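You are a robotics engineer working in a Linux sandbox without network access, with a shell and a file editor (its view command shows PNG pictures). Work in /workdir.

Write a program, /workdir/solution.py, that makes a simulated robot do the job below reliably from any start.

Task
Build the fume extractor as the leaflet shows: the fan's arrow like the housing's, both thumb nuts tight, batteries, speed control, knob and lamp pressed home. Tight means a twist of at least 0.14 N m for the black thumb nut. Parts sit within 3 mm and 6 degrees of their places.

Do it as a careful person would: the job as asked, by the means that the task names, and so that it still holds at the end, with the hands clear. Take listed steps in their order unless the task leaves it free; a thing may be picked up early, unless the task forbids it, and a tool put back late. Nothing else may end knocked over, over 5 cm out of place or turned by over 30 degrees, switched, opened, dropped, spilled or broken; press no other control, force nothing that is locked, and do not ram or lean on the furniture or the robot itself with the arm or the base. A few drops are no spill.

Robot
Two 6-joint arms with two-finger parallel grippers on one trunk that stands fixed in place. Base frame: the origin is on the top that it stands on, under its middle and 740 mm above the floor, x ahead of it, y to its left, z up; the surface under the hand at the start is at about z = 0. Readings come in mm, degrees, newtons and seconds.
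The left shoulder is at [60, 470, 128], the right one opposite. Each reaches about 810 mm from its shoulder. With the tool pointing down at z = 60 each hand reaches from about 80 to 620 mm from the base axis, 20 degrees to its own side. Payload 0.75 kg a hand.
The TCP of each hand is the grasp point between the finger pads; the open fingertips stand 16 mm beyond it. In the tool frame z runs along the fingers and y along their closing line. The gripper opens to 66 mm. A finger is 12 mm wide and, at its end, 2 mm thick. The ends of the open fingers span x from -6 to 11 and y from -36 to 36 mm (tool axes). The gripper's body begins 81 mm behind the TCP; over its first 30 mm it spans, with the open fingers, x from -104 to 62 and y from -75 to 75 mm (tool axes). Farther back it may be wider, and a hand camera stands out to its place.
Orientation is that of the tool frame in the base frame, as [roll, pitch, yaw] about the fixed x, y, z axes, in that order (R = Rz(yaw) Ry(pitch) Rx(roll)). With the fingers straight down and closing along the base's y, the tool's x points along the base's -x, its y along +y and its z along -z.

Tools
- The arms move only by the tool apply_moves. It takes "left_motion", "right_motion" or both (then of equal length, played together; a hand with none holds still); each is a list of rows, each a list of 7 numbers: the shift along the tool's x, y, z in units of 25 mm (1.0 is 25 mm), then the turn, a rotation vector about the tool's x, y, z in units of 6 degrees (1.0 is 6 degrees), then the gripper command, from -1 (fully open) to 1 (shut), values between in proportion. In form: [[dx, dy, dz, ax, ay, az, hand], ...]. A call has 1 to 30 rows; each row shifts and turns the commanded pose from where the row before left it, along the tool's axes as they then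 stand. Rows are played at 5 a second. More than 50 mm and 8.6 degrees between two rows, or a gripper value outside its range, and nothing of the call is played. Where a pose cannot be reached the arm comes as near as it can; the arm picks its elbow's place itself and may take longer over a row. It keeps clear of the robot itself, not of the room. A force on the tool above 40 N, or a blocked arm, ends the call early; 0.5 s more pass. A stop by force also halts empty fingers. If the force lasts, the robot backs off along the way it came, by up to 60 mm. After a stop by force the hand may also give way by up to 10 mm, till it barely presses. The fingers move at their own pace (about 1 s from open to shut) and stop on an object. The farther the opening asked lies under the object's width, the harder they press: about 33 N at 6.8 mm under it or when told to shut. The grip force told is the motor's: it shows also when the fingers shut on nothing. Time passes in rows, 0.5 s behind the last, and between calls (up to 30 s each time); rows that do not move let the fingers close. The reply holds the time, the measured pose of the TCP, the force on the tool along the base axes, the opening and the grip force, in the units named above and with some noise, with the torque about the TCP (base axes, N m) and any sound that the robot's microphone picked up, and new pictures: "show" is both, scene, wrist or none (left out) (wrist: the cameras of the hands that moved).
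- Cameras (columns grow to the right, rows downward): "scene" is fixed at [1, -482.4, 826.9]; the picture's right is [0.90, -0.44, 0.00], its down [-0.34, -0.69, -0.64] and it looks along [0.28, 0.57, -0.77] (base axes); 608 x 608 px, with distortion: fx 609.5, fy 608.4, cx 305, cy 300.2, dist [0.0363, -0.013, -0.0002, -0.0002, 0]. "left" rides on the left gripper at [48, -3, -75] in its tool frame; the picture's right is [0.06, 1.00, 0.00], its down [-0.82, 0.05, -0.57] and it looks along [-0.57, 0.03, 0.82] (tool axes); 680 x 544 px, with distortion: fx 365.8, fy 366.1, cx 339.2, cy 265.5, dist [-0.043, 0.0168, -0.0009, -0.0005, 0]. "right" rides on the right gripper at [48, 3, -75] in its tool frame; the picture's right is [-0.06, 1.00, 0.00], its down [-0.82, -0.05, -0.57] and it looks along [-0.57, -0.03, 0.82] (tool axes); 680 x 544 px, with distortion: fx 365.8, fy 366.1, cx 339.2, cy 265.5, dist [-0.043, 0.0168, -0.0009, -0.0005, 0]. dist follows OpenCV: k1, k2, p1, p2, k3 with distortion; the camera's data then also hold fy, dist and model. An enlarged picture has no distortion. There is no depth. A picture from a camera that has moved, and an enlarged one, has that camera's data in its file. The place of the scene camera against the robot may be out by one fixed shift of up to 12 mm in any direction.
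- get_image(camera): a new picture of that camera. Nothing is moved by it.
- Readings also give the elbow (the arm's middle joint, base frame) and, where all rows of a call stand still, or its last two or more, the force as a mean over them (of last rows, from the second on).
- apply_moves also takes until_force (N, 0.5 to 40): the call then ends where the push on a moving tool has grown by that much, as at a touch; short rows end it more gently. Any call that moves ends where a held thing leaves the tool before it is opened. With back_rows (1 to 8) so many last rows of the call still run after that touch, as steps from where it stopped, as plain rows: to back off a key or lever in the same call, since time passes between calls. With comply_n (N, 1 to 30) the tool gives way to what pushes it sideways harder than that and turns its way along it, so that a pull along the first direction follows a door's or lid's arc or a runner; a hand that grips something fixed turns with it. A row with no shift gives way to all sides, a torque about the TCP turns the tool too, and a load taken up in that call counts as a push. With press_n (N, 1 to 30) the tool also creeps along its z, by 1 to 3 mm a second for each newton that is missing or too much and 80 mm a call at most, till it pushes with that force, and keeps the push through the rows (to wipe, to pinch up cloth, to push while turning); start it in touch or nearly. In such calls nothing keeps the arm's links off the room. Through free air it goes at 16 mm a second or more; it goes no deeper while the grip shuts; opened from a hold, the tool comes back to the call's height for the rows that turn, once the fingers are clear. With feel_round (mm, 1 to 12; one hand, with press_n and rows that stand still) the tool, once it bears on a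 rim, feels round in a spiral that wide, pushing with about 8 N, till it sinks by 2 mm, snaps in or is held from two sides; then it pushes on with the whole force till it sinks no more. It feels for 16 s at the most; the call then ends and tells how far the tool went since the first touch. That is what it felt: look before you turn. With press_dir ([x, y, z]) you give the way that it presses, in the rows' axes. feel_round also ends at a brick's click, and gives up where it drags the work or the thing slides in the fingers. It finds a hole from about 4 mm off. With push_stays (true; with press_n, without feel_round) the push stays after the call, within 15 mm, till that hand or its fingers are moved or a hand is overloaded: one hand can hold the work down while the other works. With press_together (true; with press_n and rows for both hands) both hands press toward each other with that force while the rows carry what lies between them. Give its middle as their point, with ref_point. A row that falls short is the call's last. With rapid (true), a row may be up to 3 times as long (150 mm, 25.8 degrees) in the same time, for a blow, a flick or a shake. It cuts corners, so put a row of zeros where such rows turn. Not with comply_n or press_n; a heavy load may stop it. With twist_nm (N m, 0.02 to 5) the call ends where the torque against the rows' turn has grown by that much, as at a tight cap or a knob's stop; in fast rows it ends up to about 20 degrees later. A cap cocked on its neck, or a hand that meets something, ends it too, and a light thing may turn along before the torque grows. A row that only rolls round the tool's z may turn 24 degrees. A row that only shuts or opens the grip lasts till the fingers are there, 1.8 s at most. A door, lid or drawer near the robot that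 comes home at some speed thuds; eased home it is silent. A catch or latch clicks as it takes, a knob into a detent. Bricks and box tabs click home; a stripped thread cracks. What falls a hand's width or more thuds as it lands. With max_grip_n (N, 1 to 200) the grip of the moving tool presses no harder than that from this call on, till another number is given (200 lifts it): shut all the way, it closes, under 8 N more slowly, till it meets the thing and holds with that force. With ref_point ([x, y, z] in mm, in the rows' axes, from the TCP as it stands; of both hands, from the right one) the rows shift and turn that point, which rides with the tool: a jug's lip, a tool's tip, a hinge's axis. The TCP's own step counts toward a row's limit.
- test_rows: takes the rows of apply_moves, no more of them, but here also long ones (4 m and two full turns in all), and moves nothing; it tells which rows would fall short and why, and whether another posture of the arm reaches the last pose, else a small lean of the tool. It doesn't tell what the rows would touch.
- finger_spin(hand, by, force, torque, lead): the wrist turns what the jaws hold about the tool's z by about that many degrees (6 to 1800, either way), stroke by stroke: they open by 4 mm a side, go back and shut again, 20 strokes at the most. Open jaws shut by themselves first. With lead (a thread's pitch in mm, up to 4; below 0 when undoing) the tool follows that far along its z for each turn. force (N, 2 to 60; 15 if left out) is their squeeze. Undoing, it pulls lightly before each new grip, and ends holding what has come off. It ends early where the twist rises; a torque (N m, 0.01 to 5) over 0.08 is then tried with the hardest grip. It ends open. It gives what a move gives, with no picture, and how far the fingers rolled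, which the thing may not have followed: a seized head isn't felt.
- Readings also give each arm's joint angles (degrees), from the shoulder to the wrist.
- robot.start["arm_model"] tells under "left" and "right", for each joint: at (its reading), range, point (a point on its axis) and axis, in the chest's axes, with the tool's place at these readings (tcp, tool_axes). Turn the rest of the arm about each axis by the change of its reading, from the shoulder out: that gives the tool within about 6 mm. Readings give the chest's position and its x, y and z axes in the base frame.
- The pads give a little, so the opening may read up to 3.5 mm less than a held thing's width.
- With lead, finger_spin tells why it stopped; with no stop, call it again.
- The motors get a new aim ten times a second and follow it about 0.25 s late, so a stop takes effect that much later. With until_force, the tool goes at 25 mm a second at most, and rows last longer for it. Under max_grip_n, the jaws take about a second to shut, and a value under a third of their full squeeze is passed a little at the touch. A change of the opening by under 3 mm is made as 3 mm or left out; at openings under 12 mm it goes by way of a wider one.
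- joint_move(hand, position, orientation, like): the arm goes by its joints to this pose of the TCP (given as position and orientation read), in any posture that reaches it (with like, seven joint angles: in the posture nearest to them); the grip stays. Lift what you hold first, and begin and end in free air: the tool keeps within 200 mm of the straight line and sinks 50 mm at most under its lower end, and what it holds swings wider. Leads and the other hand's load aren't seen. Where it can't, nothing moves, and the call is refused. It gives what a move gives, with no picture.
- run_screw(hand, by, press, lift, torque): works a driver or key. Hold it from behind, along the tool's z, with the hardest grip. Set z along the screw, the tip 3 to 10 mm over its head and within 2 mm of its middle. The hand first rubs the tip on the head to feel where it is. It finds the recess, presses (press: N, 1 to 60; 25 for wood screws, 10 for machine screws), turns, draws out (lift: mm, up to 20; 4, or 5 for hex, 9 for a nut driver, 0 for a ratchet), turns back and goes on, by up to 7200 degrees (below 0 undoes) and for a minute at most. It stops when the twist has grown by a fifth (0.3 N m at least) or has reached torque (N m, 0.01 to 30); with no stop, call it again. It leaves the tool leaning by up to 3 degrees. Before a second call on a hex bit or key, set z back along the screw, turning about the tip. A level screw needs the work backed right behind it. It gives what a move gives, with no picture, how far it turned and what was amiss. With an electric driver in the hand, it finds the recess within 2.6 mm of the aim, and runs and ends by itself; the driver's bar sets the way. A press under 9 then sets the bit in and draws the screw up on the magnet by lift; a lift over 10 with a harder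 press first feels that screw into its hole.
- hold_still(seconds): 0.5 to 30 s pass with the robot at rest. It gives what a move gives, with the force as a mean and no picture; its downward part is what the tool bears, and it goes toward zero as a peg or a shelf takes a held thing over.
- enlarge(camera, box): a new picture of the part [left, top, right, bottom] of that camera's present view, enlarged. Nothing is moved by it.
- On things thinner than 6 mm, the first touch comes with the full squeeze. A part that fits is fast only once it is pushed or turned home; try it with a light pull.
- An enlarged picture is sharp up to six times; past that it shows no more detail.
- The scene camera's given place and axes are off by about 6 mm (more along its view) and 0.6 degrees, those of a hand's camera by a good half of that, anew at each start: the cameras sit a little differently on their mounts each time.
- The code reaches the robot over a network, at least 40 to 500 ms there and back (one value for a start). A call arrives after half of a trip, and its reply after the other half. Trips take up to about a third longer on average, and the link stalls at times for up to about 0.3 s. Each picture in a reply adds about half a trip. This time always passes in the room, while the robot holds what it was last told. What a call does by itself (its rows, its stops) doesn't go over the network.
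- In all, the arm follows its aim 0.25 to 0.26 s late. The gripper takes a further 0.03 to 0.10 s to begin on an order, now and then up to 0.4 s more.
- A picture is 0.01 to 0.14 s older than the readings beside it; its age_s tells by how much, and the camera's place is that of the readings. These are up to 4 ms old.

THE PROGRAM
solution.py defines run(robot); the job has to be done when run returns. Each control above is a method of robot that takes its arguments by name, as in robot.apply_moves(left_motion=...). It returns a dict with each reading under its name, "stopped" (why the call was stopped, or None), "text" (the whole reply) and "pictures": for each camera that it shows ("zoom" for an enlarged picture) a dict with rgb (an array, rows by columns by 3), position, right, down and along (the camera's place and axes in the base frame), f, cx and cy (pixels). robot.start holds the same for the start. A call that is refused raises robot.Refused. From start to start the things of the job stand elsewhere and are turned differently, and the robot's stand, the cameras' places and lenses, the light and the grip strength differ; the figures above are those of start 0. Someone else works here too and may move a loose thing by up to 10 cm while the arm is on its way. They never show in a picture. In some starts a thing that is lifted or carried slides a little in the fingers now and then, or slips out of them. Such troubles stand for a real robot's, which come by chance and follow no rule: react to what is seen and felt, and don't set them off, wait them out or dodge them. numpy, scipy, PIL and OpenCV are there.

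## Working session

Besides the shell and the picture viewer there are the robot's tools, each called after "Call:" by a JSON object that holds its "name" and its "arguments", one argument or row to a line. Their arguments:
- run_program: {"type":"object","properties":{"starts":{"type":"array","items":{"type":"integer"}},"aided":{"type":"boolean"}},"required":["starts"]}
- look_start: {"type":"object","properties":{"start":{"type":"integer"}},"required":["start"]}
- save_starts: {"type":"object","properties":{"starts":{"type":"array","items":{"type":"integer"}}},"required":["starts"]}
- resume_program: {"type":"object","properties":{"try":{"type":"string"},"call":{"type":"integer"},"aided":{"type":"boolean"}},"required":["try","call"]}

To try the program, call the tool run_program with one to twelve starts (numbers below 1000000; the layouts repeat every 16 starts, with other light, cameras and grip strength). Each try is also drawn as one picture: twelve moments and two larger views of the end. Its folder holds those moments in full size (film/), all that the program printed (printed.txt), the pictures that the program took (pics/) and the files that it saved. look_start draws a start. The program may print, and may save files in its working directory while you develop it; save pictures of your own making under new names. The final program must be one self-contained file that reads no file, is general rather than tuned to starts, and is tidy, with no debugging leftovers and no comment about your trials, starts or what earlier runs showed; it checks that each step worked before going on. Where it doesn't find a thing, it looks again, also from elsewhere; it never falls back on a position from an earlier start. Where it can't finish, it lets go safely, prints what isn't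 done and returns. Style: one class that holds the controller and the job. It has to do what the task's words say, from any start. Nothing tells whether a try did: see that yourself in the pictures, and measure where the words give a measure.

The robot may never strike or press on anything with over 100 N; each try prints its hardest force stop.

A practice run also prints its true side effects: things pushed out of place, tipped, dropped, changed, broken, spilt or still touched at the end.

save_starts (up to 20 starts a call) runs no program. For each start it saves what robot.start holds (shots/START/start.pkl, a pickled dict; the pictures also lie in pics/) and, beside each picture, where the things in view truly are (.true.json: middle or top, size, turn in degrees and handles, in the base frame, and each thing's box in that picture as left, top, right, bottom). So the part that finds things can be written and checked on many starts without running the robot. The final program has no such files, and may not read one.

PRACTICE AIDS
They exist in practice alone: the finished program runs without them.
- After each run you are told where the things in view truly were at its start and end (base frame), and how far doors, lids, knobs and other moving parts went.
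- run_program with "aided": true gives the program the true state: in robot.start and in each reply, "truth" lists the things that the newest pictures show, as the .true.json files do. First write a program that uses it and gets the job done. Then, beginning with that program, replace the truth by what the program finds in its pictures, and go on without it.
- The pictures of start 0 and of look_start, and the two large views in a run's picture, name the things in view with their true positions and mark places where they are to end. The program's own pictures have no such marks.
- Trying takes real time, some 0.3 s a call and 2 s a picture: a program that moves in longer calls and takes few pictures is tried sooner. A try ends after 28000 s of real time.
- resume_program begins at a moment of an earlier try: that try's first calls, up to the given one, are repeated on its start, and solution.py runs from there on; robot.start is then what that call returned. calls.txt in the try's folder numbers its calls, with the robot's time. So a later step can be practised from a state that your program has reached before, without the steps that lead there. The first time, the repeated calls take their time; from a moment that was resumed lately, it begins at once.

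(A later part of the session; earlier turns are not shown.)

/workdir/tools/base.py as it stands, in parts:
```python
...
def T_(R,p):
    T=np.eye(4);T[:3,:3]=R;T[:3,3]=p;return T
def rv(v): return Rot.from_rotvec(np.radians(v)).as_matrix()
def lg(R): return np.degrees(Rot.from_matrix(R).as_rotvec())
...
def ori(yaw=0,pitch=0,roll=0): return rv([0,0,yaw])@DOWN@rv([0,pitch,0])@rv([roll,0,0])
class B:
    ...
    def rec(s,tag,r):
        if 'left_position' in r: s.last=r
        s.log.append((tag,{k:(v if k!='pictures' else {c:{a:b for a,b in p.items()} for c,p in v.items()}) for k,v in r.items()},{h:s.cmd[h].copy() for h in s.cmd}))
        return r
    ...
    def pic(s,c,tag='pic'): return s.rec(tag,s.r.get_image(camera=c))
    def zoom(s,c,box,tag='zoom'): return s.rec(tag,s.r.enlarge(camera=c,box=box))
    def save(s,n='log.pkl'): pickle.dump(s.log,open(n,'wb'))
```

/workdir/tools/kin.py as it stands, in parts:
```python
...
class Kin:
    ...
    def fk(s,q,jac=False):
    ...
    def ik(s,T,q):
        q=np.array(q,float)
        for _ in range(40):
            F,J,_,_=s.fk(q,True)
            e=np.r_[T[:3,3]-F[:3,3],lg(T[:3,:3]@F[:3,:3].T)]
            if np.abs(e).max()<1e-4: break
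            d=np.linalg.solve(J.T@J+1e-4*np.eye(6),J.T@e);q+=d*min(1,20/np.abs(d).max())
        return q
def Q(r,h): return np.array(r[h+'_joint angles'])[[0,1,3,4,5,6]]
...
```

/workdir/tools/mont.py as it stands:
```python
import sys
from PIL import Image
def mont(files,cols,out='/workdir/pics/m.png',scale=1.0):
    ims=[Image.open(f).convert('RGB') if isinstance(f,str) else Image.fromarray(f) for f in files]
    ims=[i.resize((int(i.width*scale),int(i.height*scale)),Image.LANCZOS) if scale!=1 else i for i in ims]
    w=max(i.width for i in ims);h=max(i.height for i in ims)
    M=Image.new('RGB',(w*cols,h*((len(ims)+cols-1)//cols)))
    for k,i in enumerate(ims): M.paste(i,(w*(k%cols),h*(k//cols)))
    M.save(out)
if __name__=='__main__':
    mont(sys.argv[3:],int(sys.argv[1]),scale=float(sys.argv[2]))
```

```bash
cd /workdir; cat > tools/expl.py <<'EOF'
CAM={'left':np.array([48,-3,-75.]),'right':np.array([48,3,-75.])}
GP=np.array([[0,0,16],[0,36,16],[0,-36,16]]+[[x,y,z] for x in(-104,62) for y in(-75,75) for z in(-81,-111)],float)
class E(B):
    def __init__(s,robot):
        B.__init__(s,robot)
        s.K={h:Kin(robot.start['arm_model'][h]) for h in s.cmd}
        s.q={h:s.K[h].ik(s.cmd[h],Q(robot.start,h)) for h in s.cmd}
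    def solve(s,h,T):
        K=s.K[h];best=None
        az=np.degrees(np.arctan2(T[1,3]-K.pt[0,1],T[0,3]-60))*K.ax[0,2]
        for j6 in(-120,0,120):
            q=K.ik(T,[az,0,80,0,80,j6]);q=(q+180)%360-180
            F=K.fk(q)
            if np.abs(F-T).max()<.01 and (q>K.rng[:,0]+3).all() and (q<K.rng[:,1]-3).all() and q[2]>20 and q[4]>15: return q
    def goq(s,h,q,g=None,tag='goq',**k):
        K=s.K[h];q0=s.q[h];g=s.g[h] if g is None else g
        n=1
        while True:
            Ts=[K.fk(q0+(q-q0)*i/n) for i in range(n+1)]
            D=[np.linalg.inv(a)@b for a,b in zip(Ts,Ts[1:])]
            if all(np.linalg.norm(d[:3,3])<40 and np.linalg.norm(lg(d[:3,:3]))<8 for d in D): break
            n+=1
        rows=[[*map(float,d[:3,3]/25),*map(float,lg(d[:3,:3])/6),float(g)] for d in D]+[[0,0,0,0,0,0,float(g)]]*3
        s.cmd[h]=Ts[-1];s.q[h]=q;s.g[h]=g
        while rows:
            r=s.r.apply_moves(**{h+'_motion':rows[:30]},**(k if len(rows)<=30 else {}));rows=rows[30:]
            if r['stopped']: print('STOP',r['stopped'])
        s.rec(tag,r)
        e=Q(r,h)-q
        if np.abs(e).max()>3: print('off',h,q.round(),e.round(1))
        return r
    def low(s,h,q0,q1):
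        return min((lambda T:(GP@T[:3,:3].T+T[:3,3])[:,2].min())(s.K[h].fk(q0+(q1-q0)*t)) for t in np.linspace(0,1,12))
    def look(s,h,p,d,az,el,zmin=135,up=18):
        v=np.array([np.cos(np.radians(az))*np.cos(np.radians(el)),np.sin(np.radians(az))*np.cos(np.radians(el)),np.sin(np.radians(el))])
        c=np.array(p)+d*v
        best=None
        for roll in range(0,360,15):
            a=np.cross(v,[.3,.1,1.5]) if el<80 else np.cross(v,[1,0,0]);a/=np.linalg.norm(a)
            R=np.c_[np.cross(a,-v),a,-v]@rv([0,0,roll])@rv([0,34.8-up,0])
            T=T_(R,c-R@CAM[h]);q=s.solve(h,T)
            if q is None or s.low(h,q,q)<zmin or s.low(h,s.q[h],q)<min(zmin,s.low(h,s.q[h],s.q[h]))-3: continue
            P=GP@R.T+T[:3,3]
            if (P[:,0]>500+.4*P[:,2]).any() or (np.hypot(P[:,0],P[:,1])<110).any(): continue
            k=np.abs(q-s.q[h]).sum()+300*(1+R[2,2])
            if best is None or k<best[0]: best=(k,q)
        if best is None: print('no view',h,p,d,az,el);return False
        s.goq(h,best[1],show='wrist',tag='view');return True
    def zoomat(s,h,p,rad,tag='zoom'):
        for _,r,_ in s.log[::-1]:
            if h in r.get('pictures',{}): c=r['pictures'][h];break
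        v=np.array(p)-c['position'];z=v@c['along'];u=c['cx']+c['f']*(v@c['right'])/z;w=c['cy']+c['f']*(v@c['down'])/z;k=c['f']*rad/z+25
        H,W=c['rgb'].shape[:2]
        box=[int(max(0,u-k)),int(max(0,w-k*.8)),int(min(W,u+k)),int(min(H,w+k*.8))]
        try: s.zoom(h,box,tag)
        except s.r.Refused as e: print('refused',e)
EOF
mk(){ cat tools/base.py; grep -v '^from base' tools/kin.py; cat tools/expl.py; }; mk > solution.py; cat >> solution.py <<'EOF'
def run(robot):
    b=E(robot)
    home={h:b.solve(h,T_(ori(),[300,y,270])) for h,y in(('left',330),('right',-330))}
    for h in home: b.goq(h,home[h])
    h='left'
    for p,rad,views in (((320,22,70),100,[(260,90,85),(260,90,60),(260,150,55),(260,45,60),(270,170,65),(260,120,45)]),
                        ((255,75,25),50,[(230,120,70),(230,150,50)]),
                        ((147,198,20),55,[(200,60,85),(200,90,50),(220,0,55),(220,45,50)]),
                        ((278,280,70),100,[(240,-90,60),(240,0,70),(240,-30,55),(240,170,70),(260,60,60)]),
                        ((403,257,30),70,[(240,180,80),(240,-90,55),(240,150,60)]),
                        ((393,377,70),60,[(220,-120,55),(220,120,55)])):
        for d,az,el in views:
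            if b.look(h,p,d,az,el): b.zoomat(h,p,rad)
    b.goq(h,home[h])
    h='right'
    for p,rad,views in (((320,22,70),100,[(260,-90,80),(260,-90,55),(260,-150,55),(260,-45,60),(270,-170,65)]),
                        ((255,-20,20),45,[(220,-120,75),(220,-140,50)]),
                        ((282,-169,21),25,[(200,0,85),(200,-90,55),(200,180,55),(200,0,55)]),
                        ((213,-230,16),30,[(200,0,85),(200,-40,55)]),
                        ((226,-285,14),15,[(200,0,85),(200,-40,55)]),
                        ((335,-313,18),45,[(200,0,85),(200,130,55),(200,-160,55)]),
                        ((400,-140,16),55,[(220,-120,85),(220,-120,55)]),
                        ((292,-245,14),15,[(200,0,85),(200,180,55)])):
        for d,az,el in views:
            if b.look(h,p,d,az,el): b.zoomat(h,p,rad)
    b.goq(h,home[h])
    b.save()
EOF
```

```text
(no output)
```

Call:
{"name": "run_program", "arguments": {
  "starts": [7]
}}

```text
start 7: the program ran to its end; ended at 134 s after 54 calls; force stops 0; side effects: none; picture: runs/005_start7/film.png
truly, at the start (base frame, mm): intake grille middle [278.0, 377.0, 59.0], turned -90.0 degrees; fleece filter middle [278.0, 332.0, 59.0], turned -90.0 degrees; pleated filter middle [278.0, 284.0, 59.0], turned -90.0 degrees; carbon filter middle [278.0, 232.0, 59.0], turned -90.0 degrees; extractor fan middle [147.0, 198.0, 13.0], turned 97.0 degrees; intake grille middle [393.0, 377.0, 59.0], turned -90.0 degrees; extractor lid middle [403.0, 257.0, 30.0], turned -90.0 degrees; black thumb nut middle [226.0, -285.0, 14.0], turned -66.0 degrees; slide-in battery middle [419.0, -21.0, 18.0], turned -110.0 degrees; black thumb nut middle [126.0, -161.0, 6.0], turned 33.0 degrees; slide-in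 battery middle [335.0, -313.0, 18.0], turned 105.0 degrees; speed control middle [282.0, -169.0, 21.0], turned 89.0 degrees; speed knob middle [407.0, -101.0, 16.0], turned 118.0 degrees; pilot lamp middle [213.0, -230.0, 16.0], turned -132.0 degrees; blue work t-shirt middle [351.0, -477.0, 44.0], its own corners (two of the hem, then the upper outer ends) [[342.0, -383.0, 3.0], [370.0, -488.0, 2.0], [221.0, -396.0, 12.0], [410.0, -408.0, 1.0]], the middle of its top edge [318.0, -587.0, 5.0], 12% lying open; extractor housing middle [306.0, 22.0, 67.0], turned -90.0 degrees
truly, at the end (base frame, mm): intake grille middle [278.0, 377.0, 59.0], turned -90.0 degrees; fleece filter middle [278.0, 332.0, 59.0], turned -90.0 degrees; pleated filter middle [278.0, 284.0, 59.0], turned -90.0 degrees; carbon filter middle [278.0, 232.0, 59.0], turned -90.0 degrees; extractor fan middle [147.0, 198.0, 13.0], turned 97.0 degrees; intake grille middle [393.0, 377.0, 59.0], turned -90.0 degrees; extractor lid middle [403.0, 257.0, 30.0], turned -90.0 degrees; black thumb nut middle [226.0, -285.0, 14.0], turned -66.0 degrees; slide-in battery middle [419.0, -21.0, 18.0], turned -110.0 degrees; black thumb nut middle [126.0, -161.0, 6.0], turned 33.0 degrees; slide-in battery middle [335.0, -313.0, 18.0], turned 105.0 degrees; speed control middle [282.0, -169.0, 21.0], turned 89.0 degrees; speed knob middle [407.0, -101.0, 16.0], turned 118.0 degrees; pilot lamp middle [213.0, -230.0, 16.0], turned -132.0 degrees; blue work t-shirt middle [351.0, -477.0, 44.0], its own corners (two of the hem, then the upper outer ends) [[342.0, -383.0, 3.0], [370.0, -488.0, 2.0], [221.0, -396.0, 12.0], [410.0, -408.0, 1.0]], the middle of its top edge [318.0, -587.0, 5.0], 12% lying open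; extractor housing middle [306.0, 22.0, 67.0], turned -90.0 degrees
no view left (147, 198, 20) 200 60 85
no view left (147, 198, 20) 200 90 50
no view left (147, 198, 20) 220 0 55
no view left (147, 198, 20) 220 45 50
no view right (255, -20, 20) 220 -140 50
no view right (282, -169, 21) 200 0 85
no view right (282, -169, 21) 200 -90 55
no view right (282, -169, 21) 200 180 55
no view right (282, -169, 21) 200 0 55
no view right (213, -230, 16) 200 0 85
no view right (213, -230, 16) 200 -40 55
no view right (226, -285, 14) 200 0 85
no view right (226, -285, 14) 200 -40 55
no view right (335, -313, 18) 200 0 85
no view right (335, -313, 18) 200 130 55
no view right (335, -313, 18) 200 -160 55
no view right (400, -140, 16) 220 -120 55
no view right (292, -245, 14) 200 0 85
no view right (292, -245, 14) 200 180 55
```

```bash
cd /workdir; mk(){ cat tools/base.py; grep -v '^from base' tools/kin.py; cat tools/expl.py; }; mk > solution.py; cat >> solution.py <<'EOF'
def run(robot):
    b=E(robot)
    home={h:b.solve(h,T_(ori(),[300,y,270])) for h,y in(('left',330),('right',-330))}
    for h in home: b.goq(h,home[h])
    h='left'
    for p,rad,views in (((147,198,20),55,[(270,60,85),(270,90,50),(290,0,60),(290,-70,60),(270,150,60)]),):
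        for d,az,el in views:
            if b.look(h,p,d,az,el,zmin=125): b.zoomat(h,p,rad)
    b.goq(h,home[h])
    h='right'
    for p,rad,views in (((282,-169,21),25,[(200,0,85),(200,-90,55),(200,180,55),(200,0,55)]),
                        ((213,-230,16),30,[(200,0,85),(200,-40,55)]),
                        ((226,-285,14),15,[(200,0,85),(200,-40,55)]),
                        ((335,-313,18),45,[(200,0,85),(200,130,55),(200,-160,55)]),
                        ((400,-140,16),55,[(220,-120,55)]),
                        ((292,-245,14),15,[(200,0,85),(200,180,55)])):
        for d,az,el in views:
            if b.look(h,p,d,az,el,zmin=75): b.zoomat(h,p,rad)
    b.goq(h,home[h])
    # the left camera looks level at the right hand
    R=np.c_[[0,0,-1],[1,0,0],[0,-1,0]]@rv([0,25,0])
    q=b.solve('left',T_(R,[300,150,300]));print(q)
    b.goq('left',q)
    for yaw,g in((0,-1),(90,-1),(90,1),(0,1),(45,-1),(180+30,-1)):
        q=b.solve('right',T_(ori(yaw),[300,-140,230]))
        if q is None: print('none',yaw);continue
        b.goq('right',q,g=g,tag='grip');b.pic('left','gp');b.zoomat('left',[300,-140,310],110,'gz');b.zoomat('left',[300,-140,250],40,'gz')
    b.save()
EOF
python3 - <<'EOF'
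import pickle,sys
sys.path.insert(0,'/workdir/tools')
from mont import mont
L=pickle.load(open('/workdir/runs/005_start7/log.pkl','rb'))
Z=[(i,r['pictures']['zoom']['rgb']) for i,(t,r,c) in enumerate(L) if t=='zoom']
print([i for i,_ in Z])
mont([Z[k][1] for k in (0,1,2,3,6,7,8,11,13)],3,scale=1)
EOF
```

```text
[3, 5, 7, 9, 11, 13, 15, 17, 19, 21, 23, 25, 27, 29, 31, 33, 35, 37, 40, 42, 44, 46, 48, 50, 52]
```

View /workdir/pics/m.png

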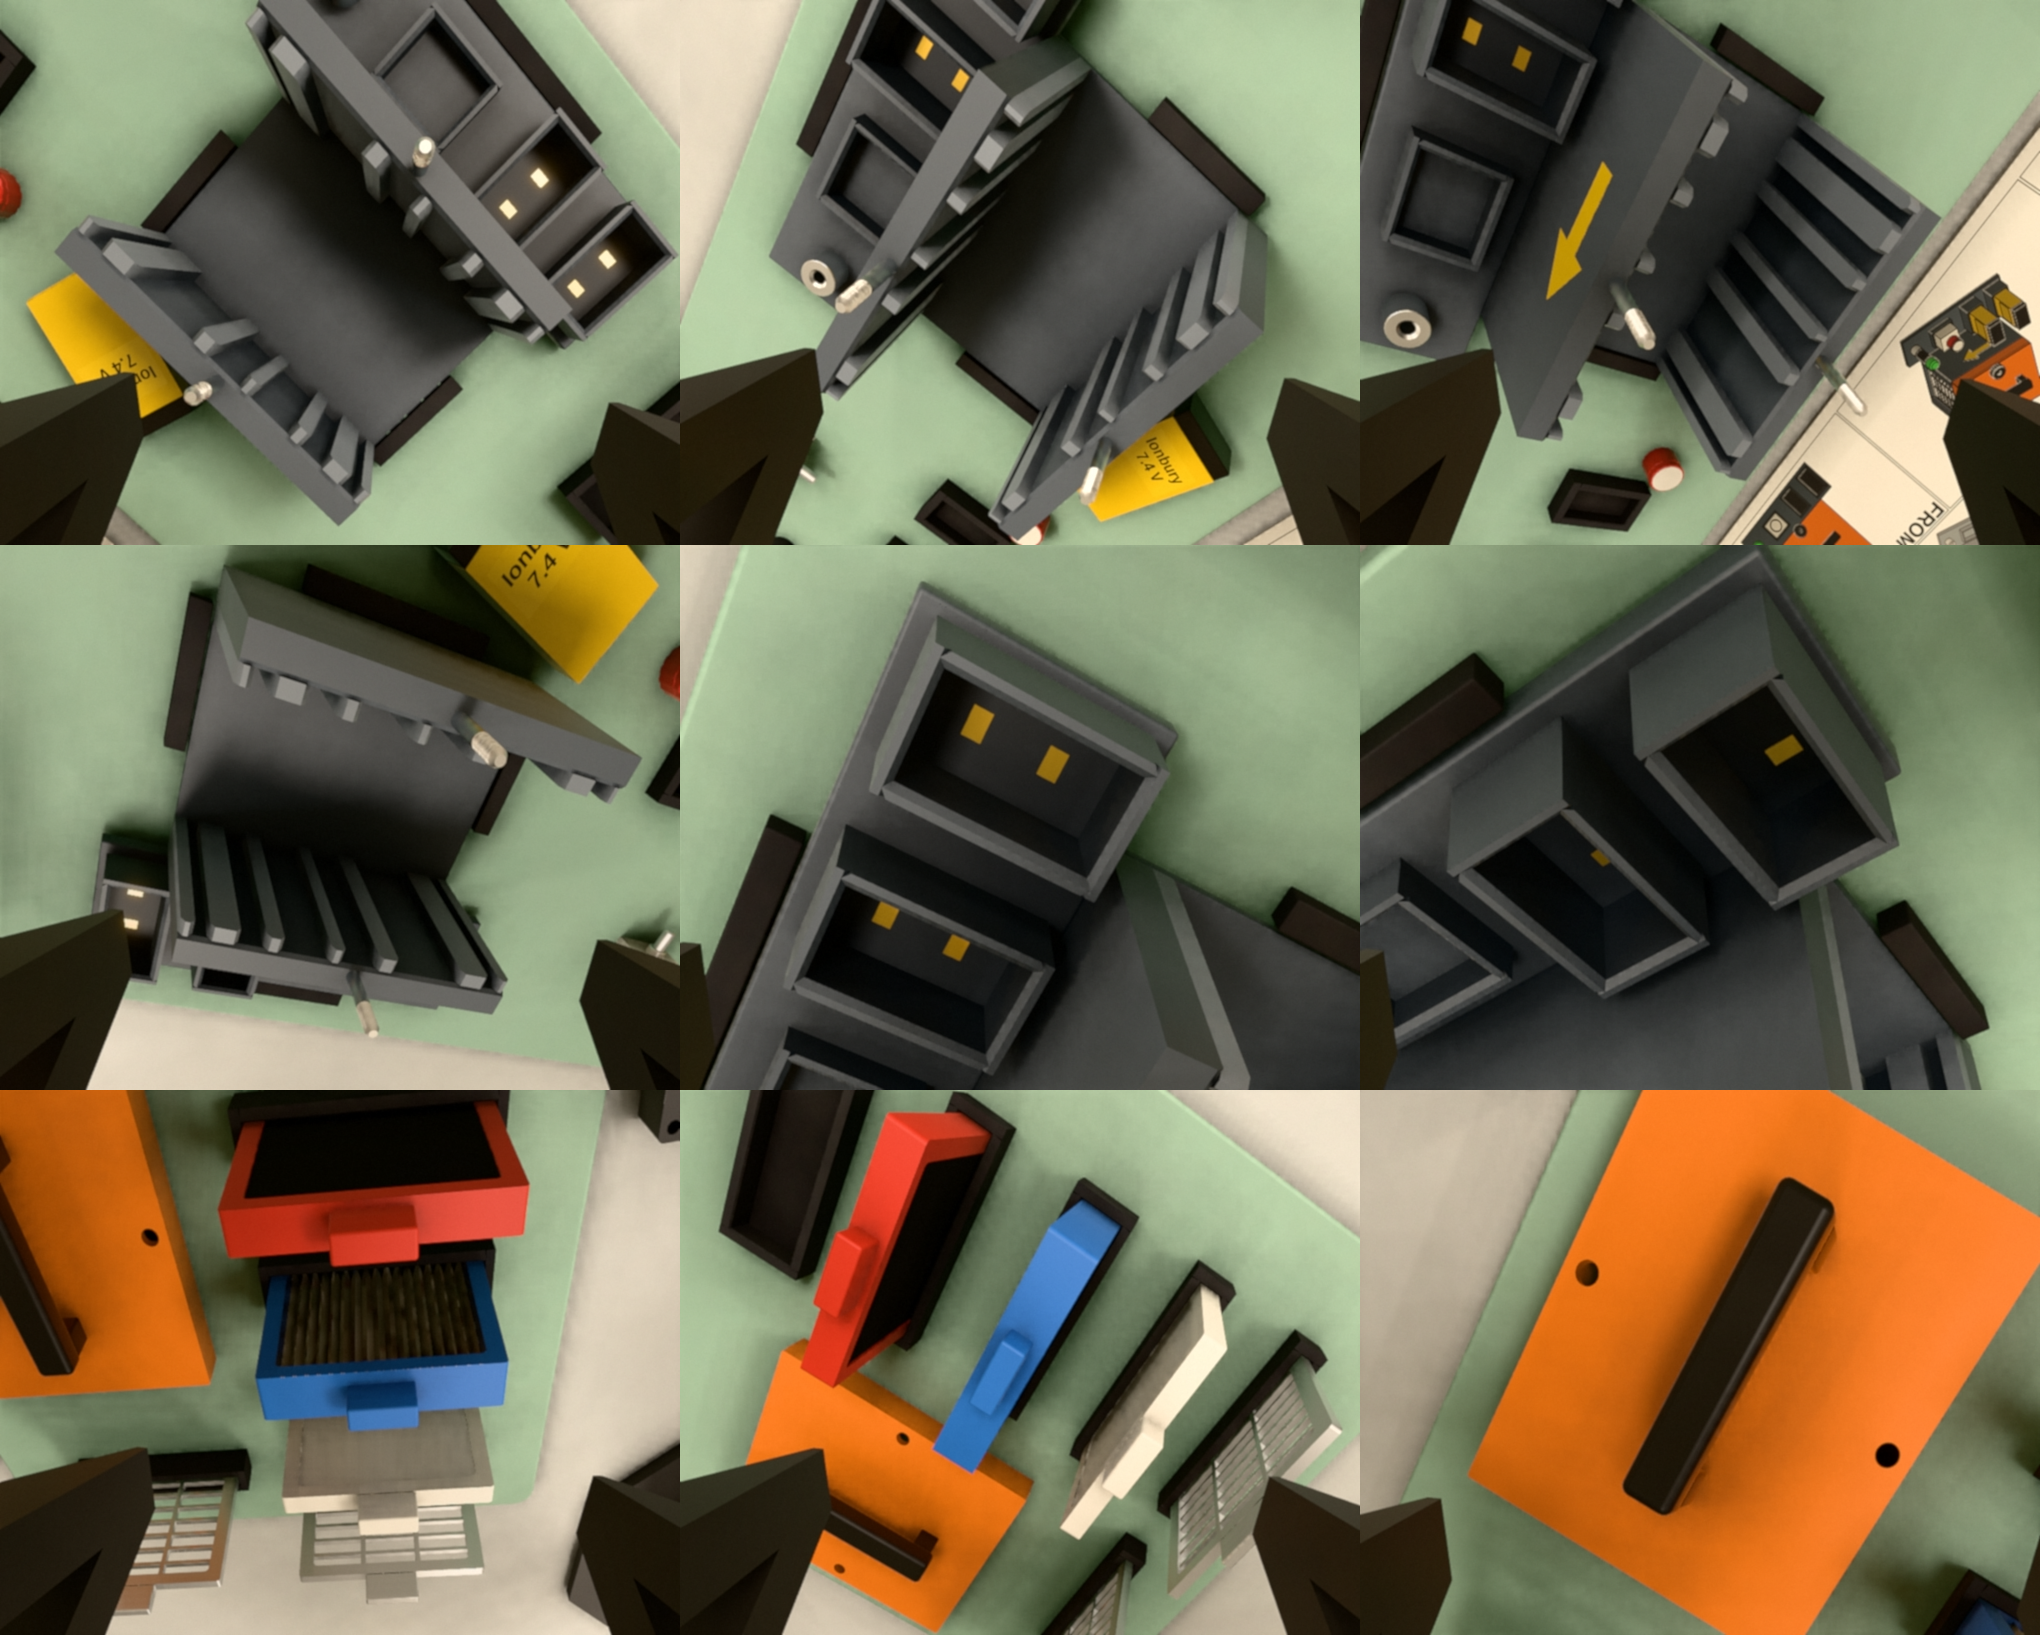

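Call:
{"name": "run_program", "arguments": {
  "starts": [7]
}}

```text
start 7: the program ran to its end; ended at 142 s after 68 calls; force stops 0; side effects: none; picture: runs/006_start7/film.png
truly, at the start (base frame, mm): intake grille middle [278.0, 377.0, 59.0], turned -90.0 degrees; fleece filter middle [278.0, 332.0, 59.0], turned -90.0 degrees; pleated filter middle [278.0, 284.0, 59.0], turned -90.0 degrees; carbon filter middle [278.0, 232.0, 59.0], turned -90.0 degrees; extractor fan middle [147.0, 198.0, 13.0], turned 97.0 degrees; intake grille middle [393.0, 377.0, 59.0], turned -90.0 degrees; extractor lid middle [403.0, 257.0, 30.0], turned -90.0 degrees; black thumb nut middle [226.0, -285.0, 14.0], turned -66.0 degrees; slide-in battery middle [419.0, -21.0, 18.0], turned -110.0 degrees; black thumb nut middle [126.0, -161.0, 6.0], turned 33.0 degrees; slide-in battery middle [335.0, -313.0, 18.0], turned 105.0 degrees; speed control middle [282.0, -169.0, 21.0], turned 89.0 degrees; speed knob middle [407.0, -101.0, 16.0], turned 118.0 degrees; pilot lamp middle [213.0, -230.0, 16.0], turned -132.0 degrees; blue work t-shirt middle [351.0, -477.0, 44.0], its own corners (two of the hem, then the upper outer ends) [[342.0, -383.0, 3.0], [370.0, -488.0, 2.0], [221.0, -396.0, 12.0], [410.0, -408.0, 1.0]], the middle of its top edge [318.0, -587.0, 5.0], 12% lying open; extractor housing middle [306.0, 22.0, 67.0], turned -90.0 degrees
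truly, at the end (base frame, mm): intake grille middle [278.0, 377.0, 59.0], turned -90.0 degrees; fleece filter middle [278.0, 332.0, 59.0], turned -90.0 degrees; pleated filter middle [278.0, 284.0, 59.0], turned -90.0 degrees; carbon filter middle [278.0, 232.0, 59.0], turned -90.0 degrees; extractor fan middle [147.0, 198.0, 13.0], turned 97.0 degrees; intake grille middle [393.0, 377.0, 59.0], turned -90.0 degrees; extractor lid middle [403.0, 257.0, 30.0], turned -90.0 degrees; black thumb nut middle [226.0, -285.0, 14.0], turned -66.0 degrees; slide-in battery middle [419.0, -21.0, 18.0], turned -110.0 degrees; black thumb nut middle [126.0, -161.0, 6.0], turned 33.0 degrees; slide-in battery middle [335.0, -313.0, 18.0], turned 105.0 degrees; speed control middle [282.0, -169.0, 21.0], turned 89.0 degrees; speed knob middle [407.0, -101.0, 16.0], turned 118.0 degrees; pilot lamp middle [213.0, -230.0, 16.0], turned -132.0 degrees; extractor housing middle [306.0, 22.0, 67.0], turned -90.0 degrees; extractor work board middle [338.0, 32.0, 13.0], turned -90.0 degrees
[ 30.06824    -14.71606381 114.06849497  66.31674969  58.89074743
 -85.90390019]
```

```bash
cd /workdir; python3 - <<'EOF'
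import pickle,sys
sys.path.insert(0,'/workdir/tools')
from mont import mont
L=pickle.load(open('/workdir/runs/006_start7/log.pkl','rb'))
Z=[(i,r['pictures']['zoom']['rgb']) for i,(t,r,c) in enumerate(L) if t=='zoom']
print([i for i,_ in Z])
mont([Z[k][1] for k in (0,1,2,3,5,6,7,8,9,10,11,12,13,14,16,17)],4,scale=.7)
G=[(i,r['pictures']['zoom']['rgb']) for i,(t,r,c) in enumerate(L) if t=='gz']
print([i for i,_ in G])
mont([G[k][1] for k in (0,1,2,3,4,5,6,7,8)],3,out='/workdir/pics/m2.png',scale=.8)
EOF
```

```text
[3, 5, 7, 9, 11, 14, 16, 18, 20, 22, 24, 26, 28, 30, 32, 34, 36, 38, 40]
[45, 46, 49, 50, 53, 54, 57, 58, 61, 62, 65, 66]
```

View /workdir/pics/m.png

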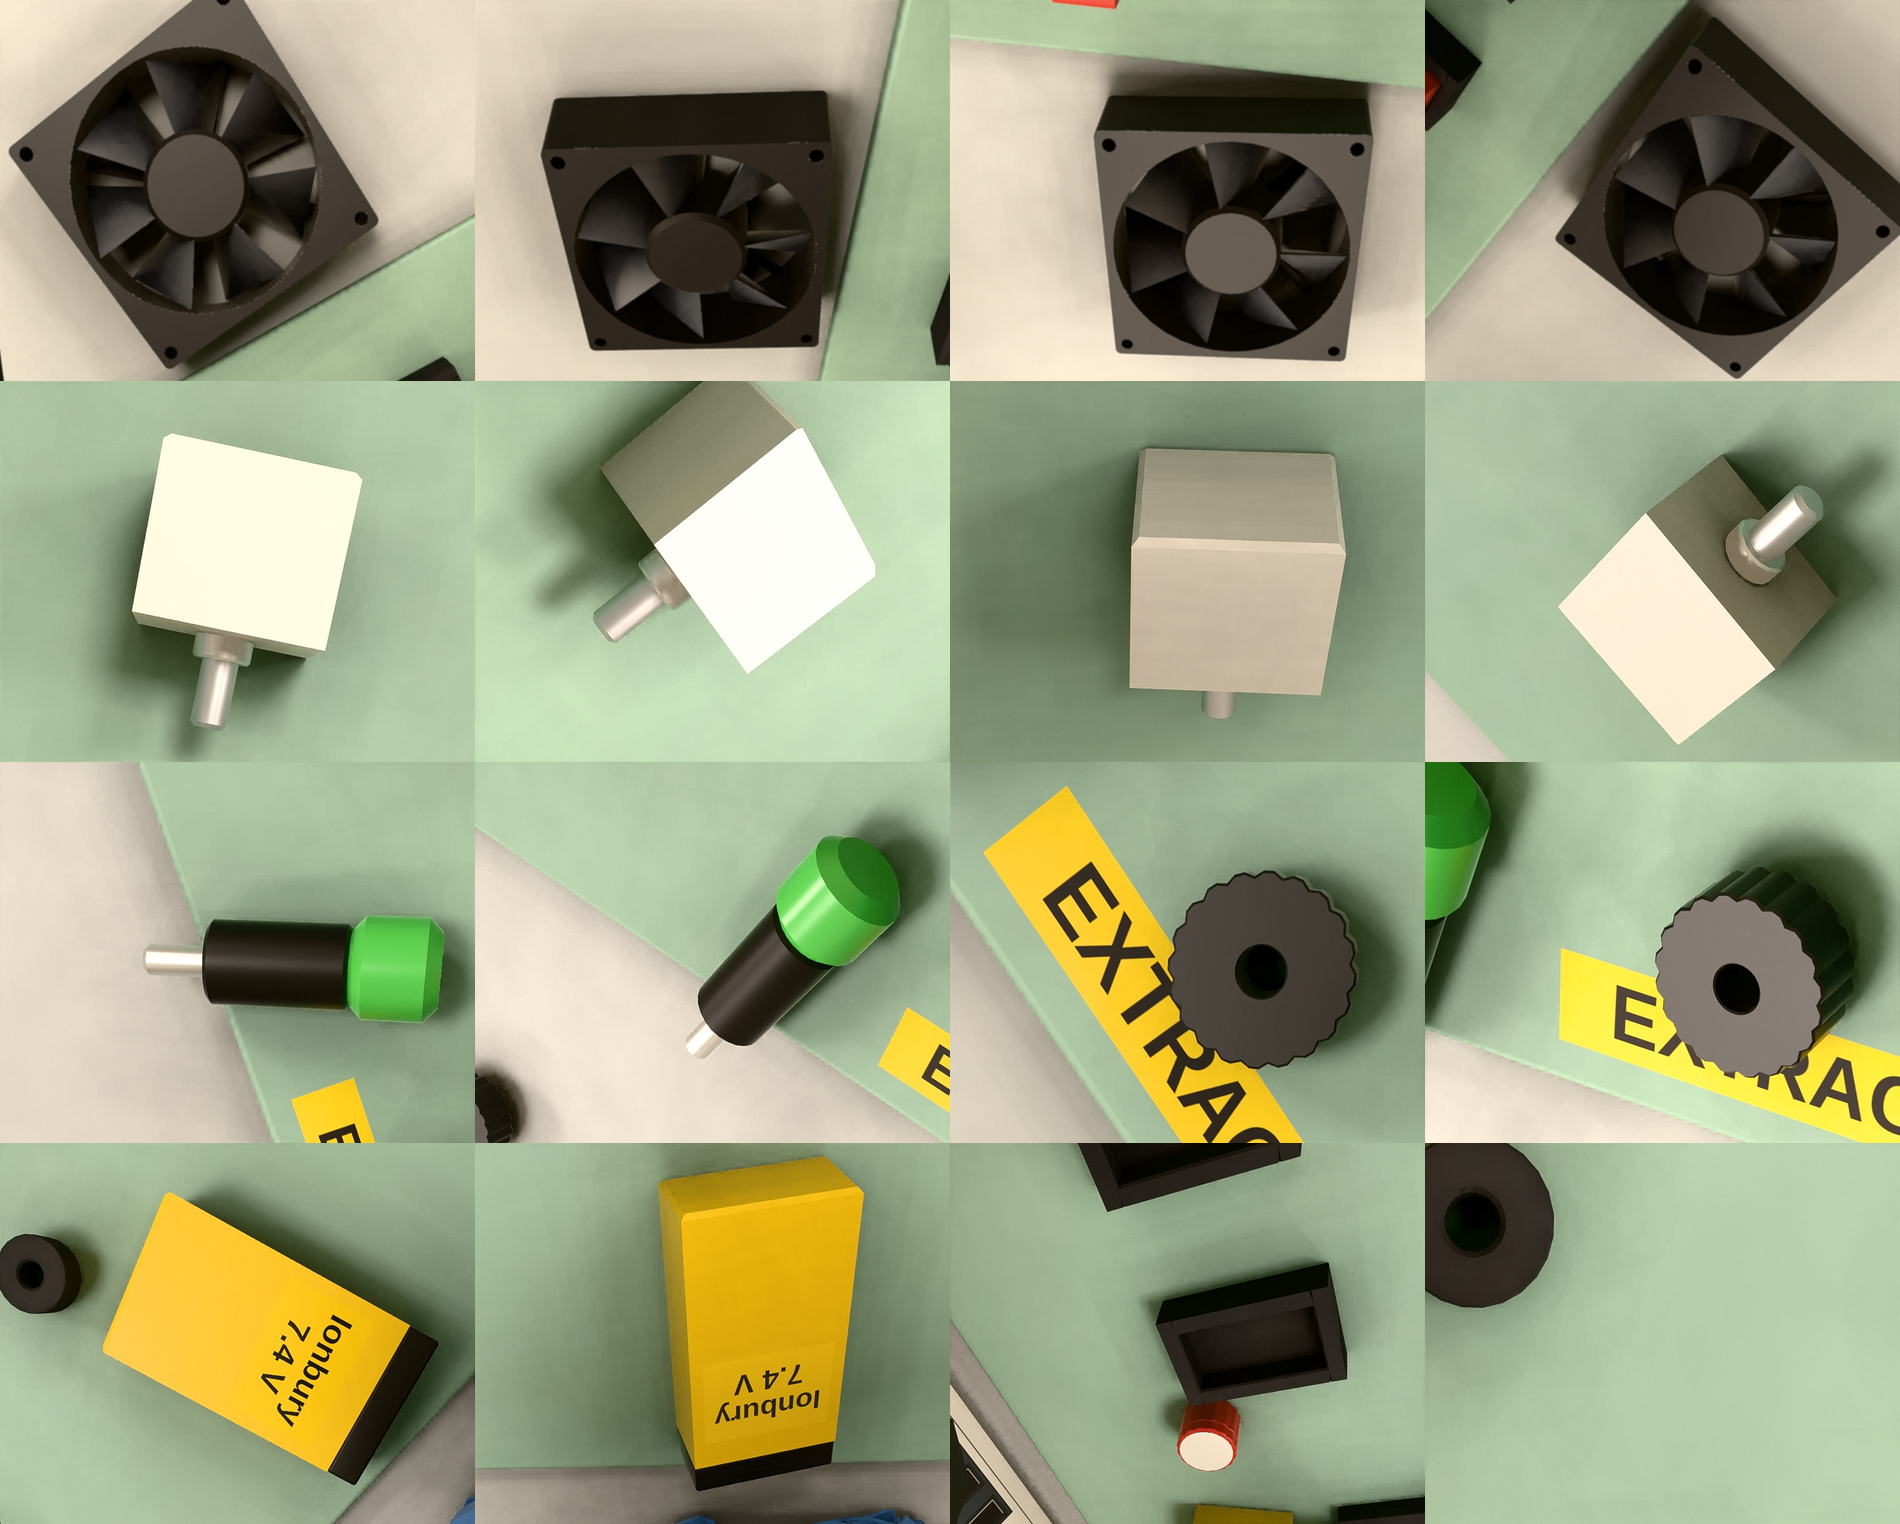

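View /workdir/pics/m2.png

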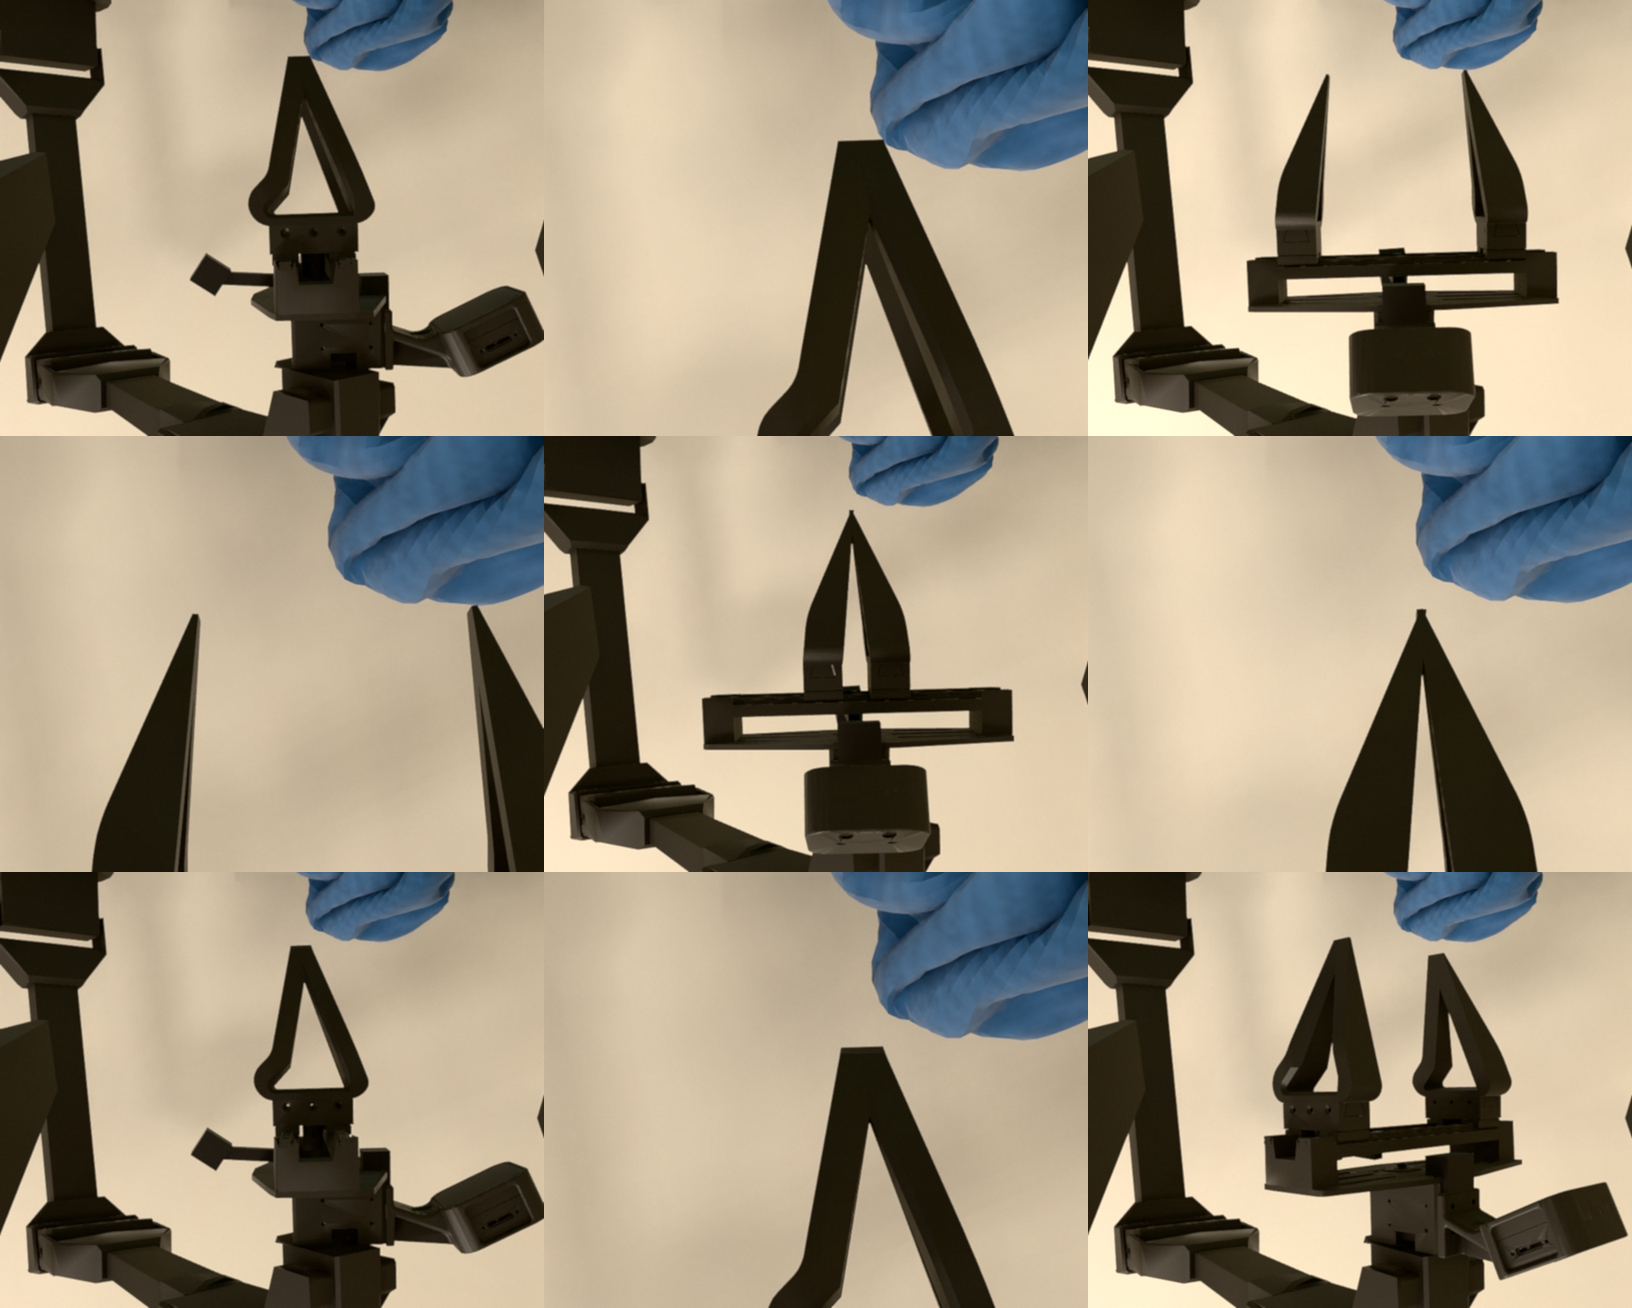

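```bash
cd /workdir
python3 - <<'EOF'
import json,numpy as np
from PIL import Image
np.set_printoptions(precision=1,suppress=True)
def bp(c,u,v,z):
    d=np.array(c['along'])+np.array(c['right'])*(u-c['cx'])/c['f']+np.array(c['down'])*(v-c['cy'])/c['f']
    p=np.array(c['position']);return p+d*(z-p[2])/d[2]
c=json.load(open('runs/003_start5/pics/008_zoom.json'))
o=np.array([608,1216])
for n,u,v,z in [('shelf NL',685,1772,14),('shelf NR',1125,1737,14),('shelf FR',1114,1607,14),('shelf FL',680,1642,14),
 ('fw farL',711,1338,96),('fw farR',1032,1314,96),('fw inL',713,1362,96),('nw nearL',726,1593,96),('nw nearR',1053,1569,96),('nw inL',726,1570,96),
 ('stud far',868,1314,126),('stud near',887,1546,126),('lamp',1076,1670,24),('ctl',909,1645,22),('ctl',1005,1717,22),
 ('b1',681,1644,38),('b1',756,1744,38),('b2',786,1636,38),('b2',862,1736,38),('g',721,1686,14),('g',723,1725,14),('g',825,1677,14),('g',828,1716,14),
 ('arrow tail',833,1601,65),('arrow tip',951,1592,65),
 ('stopL',708,1426,16),('stopL',733,1544,16),('stopR',1051,1399,16),('stopR',1042,1514,16),('stopN',821,1787,16),('stopN',995,1773,16),
 ('rib',714,1372,92),('rib',721,1372,92),('rib',738,1370,92),('rib',759,1369,92),('rib',789,1367,92),('rib',799,1366,92),('rib',848,1362,92),('rib',857,1362,92),('rib',896,1358,92),('rib',911,1357,92),('rib',983,1353,92),('rib',1007,1351,92),('rib',1024,1350,92),('rib',1033,1349,92)]:
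    print(n,bp(c,u-o[0],v-o[1],z),end='; ')
print()
c=json.load(open('runs/003_start5/pics/009_zoom.json'));o=np.array([1216,1216])
for n,u,v,z in [('fanH',1703,1518,20),('fanH',1775,1690,20),('lid',1444,1481,26),('lid',1690,1464,26),('lid',1681,1271,26),('hole',1561,1291,26),('hole',1566,1458,26),('h',1476,1354,52),('h',1632,1368,52),('tab',1576,1556,106),('tab',1594,1604,106),('red',1577,1503,92),('red',1610,1660,92),('corner',1255,1803,8)]:
    print(n,bp(c,u-o[0],v-o[1],z),end='; ')
print()
c=json.load(open('runs/003_start5/pics/000_scene.json'))
for n,u,v,z in [('bh1',353,257,18),('bh2',384,254,18),('lampholder',415,284,20),('label',438,329,8),('corner',451,210,8),('corner',467,332,8)]: print(n,bp(c,u,v,z),end='; ')
EOF
```

```text
shelf NL [223.8 118.3  14. ]; shelf NR [223.3 -59.1  14. ]; shelf FR [277.  -59.7  14. ]; shelf FL [277.1 117.2  14. ]; fw farL [377.8  90.3  96. ]; fw farR [377.3 -33.6  96. ]; fw inL [368.1  90.1  96. ]; nw nearL [276.9  90.7  96. ]; nw nearR [276.  -32.8  96. ]; nw inL [285.8  90.2  96. ]; stud far [372.4  28.8 126. ]; stud near [282.7  28.4 126. ]; lamp [250.4 -41.5  24. ]; ctl [266.6  24.6  22. ]; ctl [234.1 -11.5  22. ]; b1 [271.1 114.5  38. ]; b1 [228.6  87.4  38. ]; b2 [270.9  72.7  38. ]; b2 [228.3  45.6  38. ]; g [257.6 101.7  14. ]; g [241.6 101.9  14. ]; g [257.8  59.6  14. ]; g [241.8  59.5  14. ]; arrow tail [277.5  52.   65. ]; arrow tip [277.3   6.1  65. ]; stopL [366.6 100.3  16. ]; stopL [315.7  93.1  16. ]; stopR [366.4 -41.7  16. ]; stopR [317.9 -33.8  16. ]; stopN [212.9  64.2  16. ]; stopN [212.8  -5.7  16. ]; rib [365.4  90.3  92. ]; rib [365.1  87.6  92. ]; rib [365.4  81.1  92. ]; rib [365.1  73.   92. ]; rib [365.   61.4  92. ]; rib [365.1  57.5  92. ]; rib [365.1  38.6  92. ]; rib [364.8  35.1  92. ]; rib [365.2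  20.   92. ]; rib [365.1  14.2  92. ]; rib [364.4 -13.6  92. ]; rib [364.4 -22.9  92. ]; rib [364.3 -29.5  92. ]; rib [364.4 -33.   92. ]; 
fanH [318.  199.4  20. ]; fanH [226.8 167.2  20. ]; lid [346.6 328.5  26. ]; lid [345.2 203.8  26. ]; lid [449.  204.4  26. ]; hole [443.3 266.7  26. ]; hole [353.6 266.5  26. ]; h [403.8 303.8  52. ]; h [390.  226.1  52. ]; tab [282.9 244.  106. ]; tab [259.4 236.3 106. ]; red [312.  246.1  92. ]; red [235.1 232.9  92. ]; corner [193.4 430.2   8. ]; 
bh1 [ 376.5 -123.1   18. ]; bh2 [ 377.7 -191.5   18. ]; lampholder [ 304.2 -249.9   20. ]; label [ 204.4 -288.9    8. ]; corner [ 471.5 -356.     8. ]; corner [ 192.8 -349.7    8. ]; 
```

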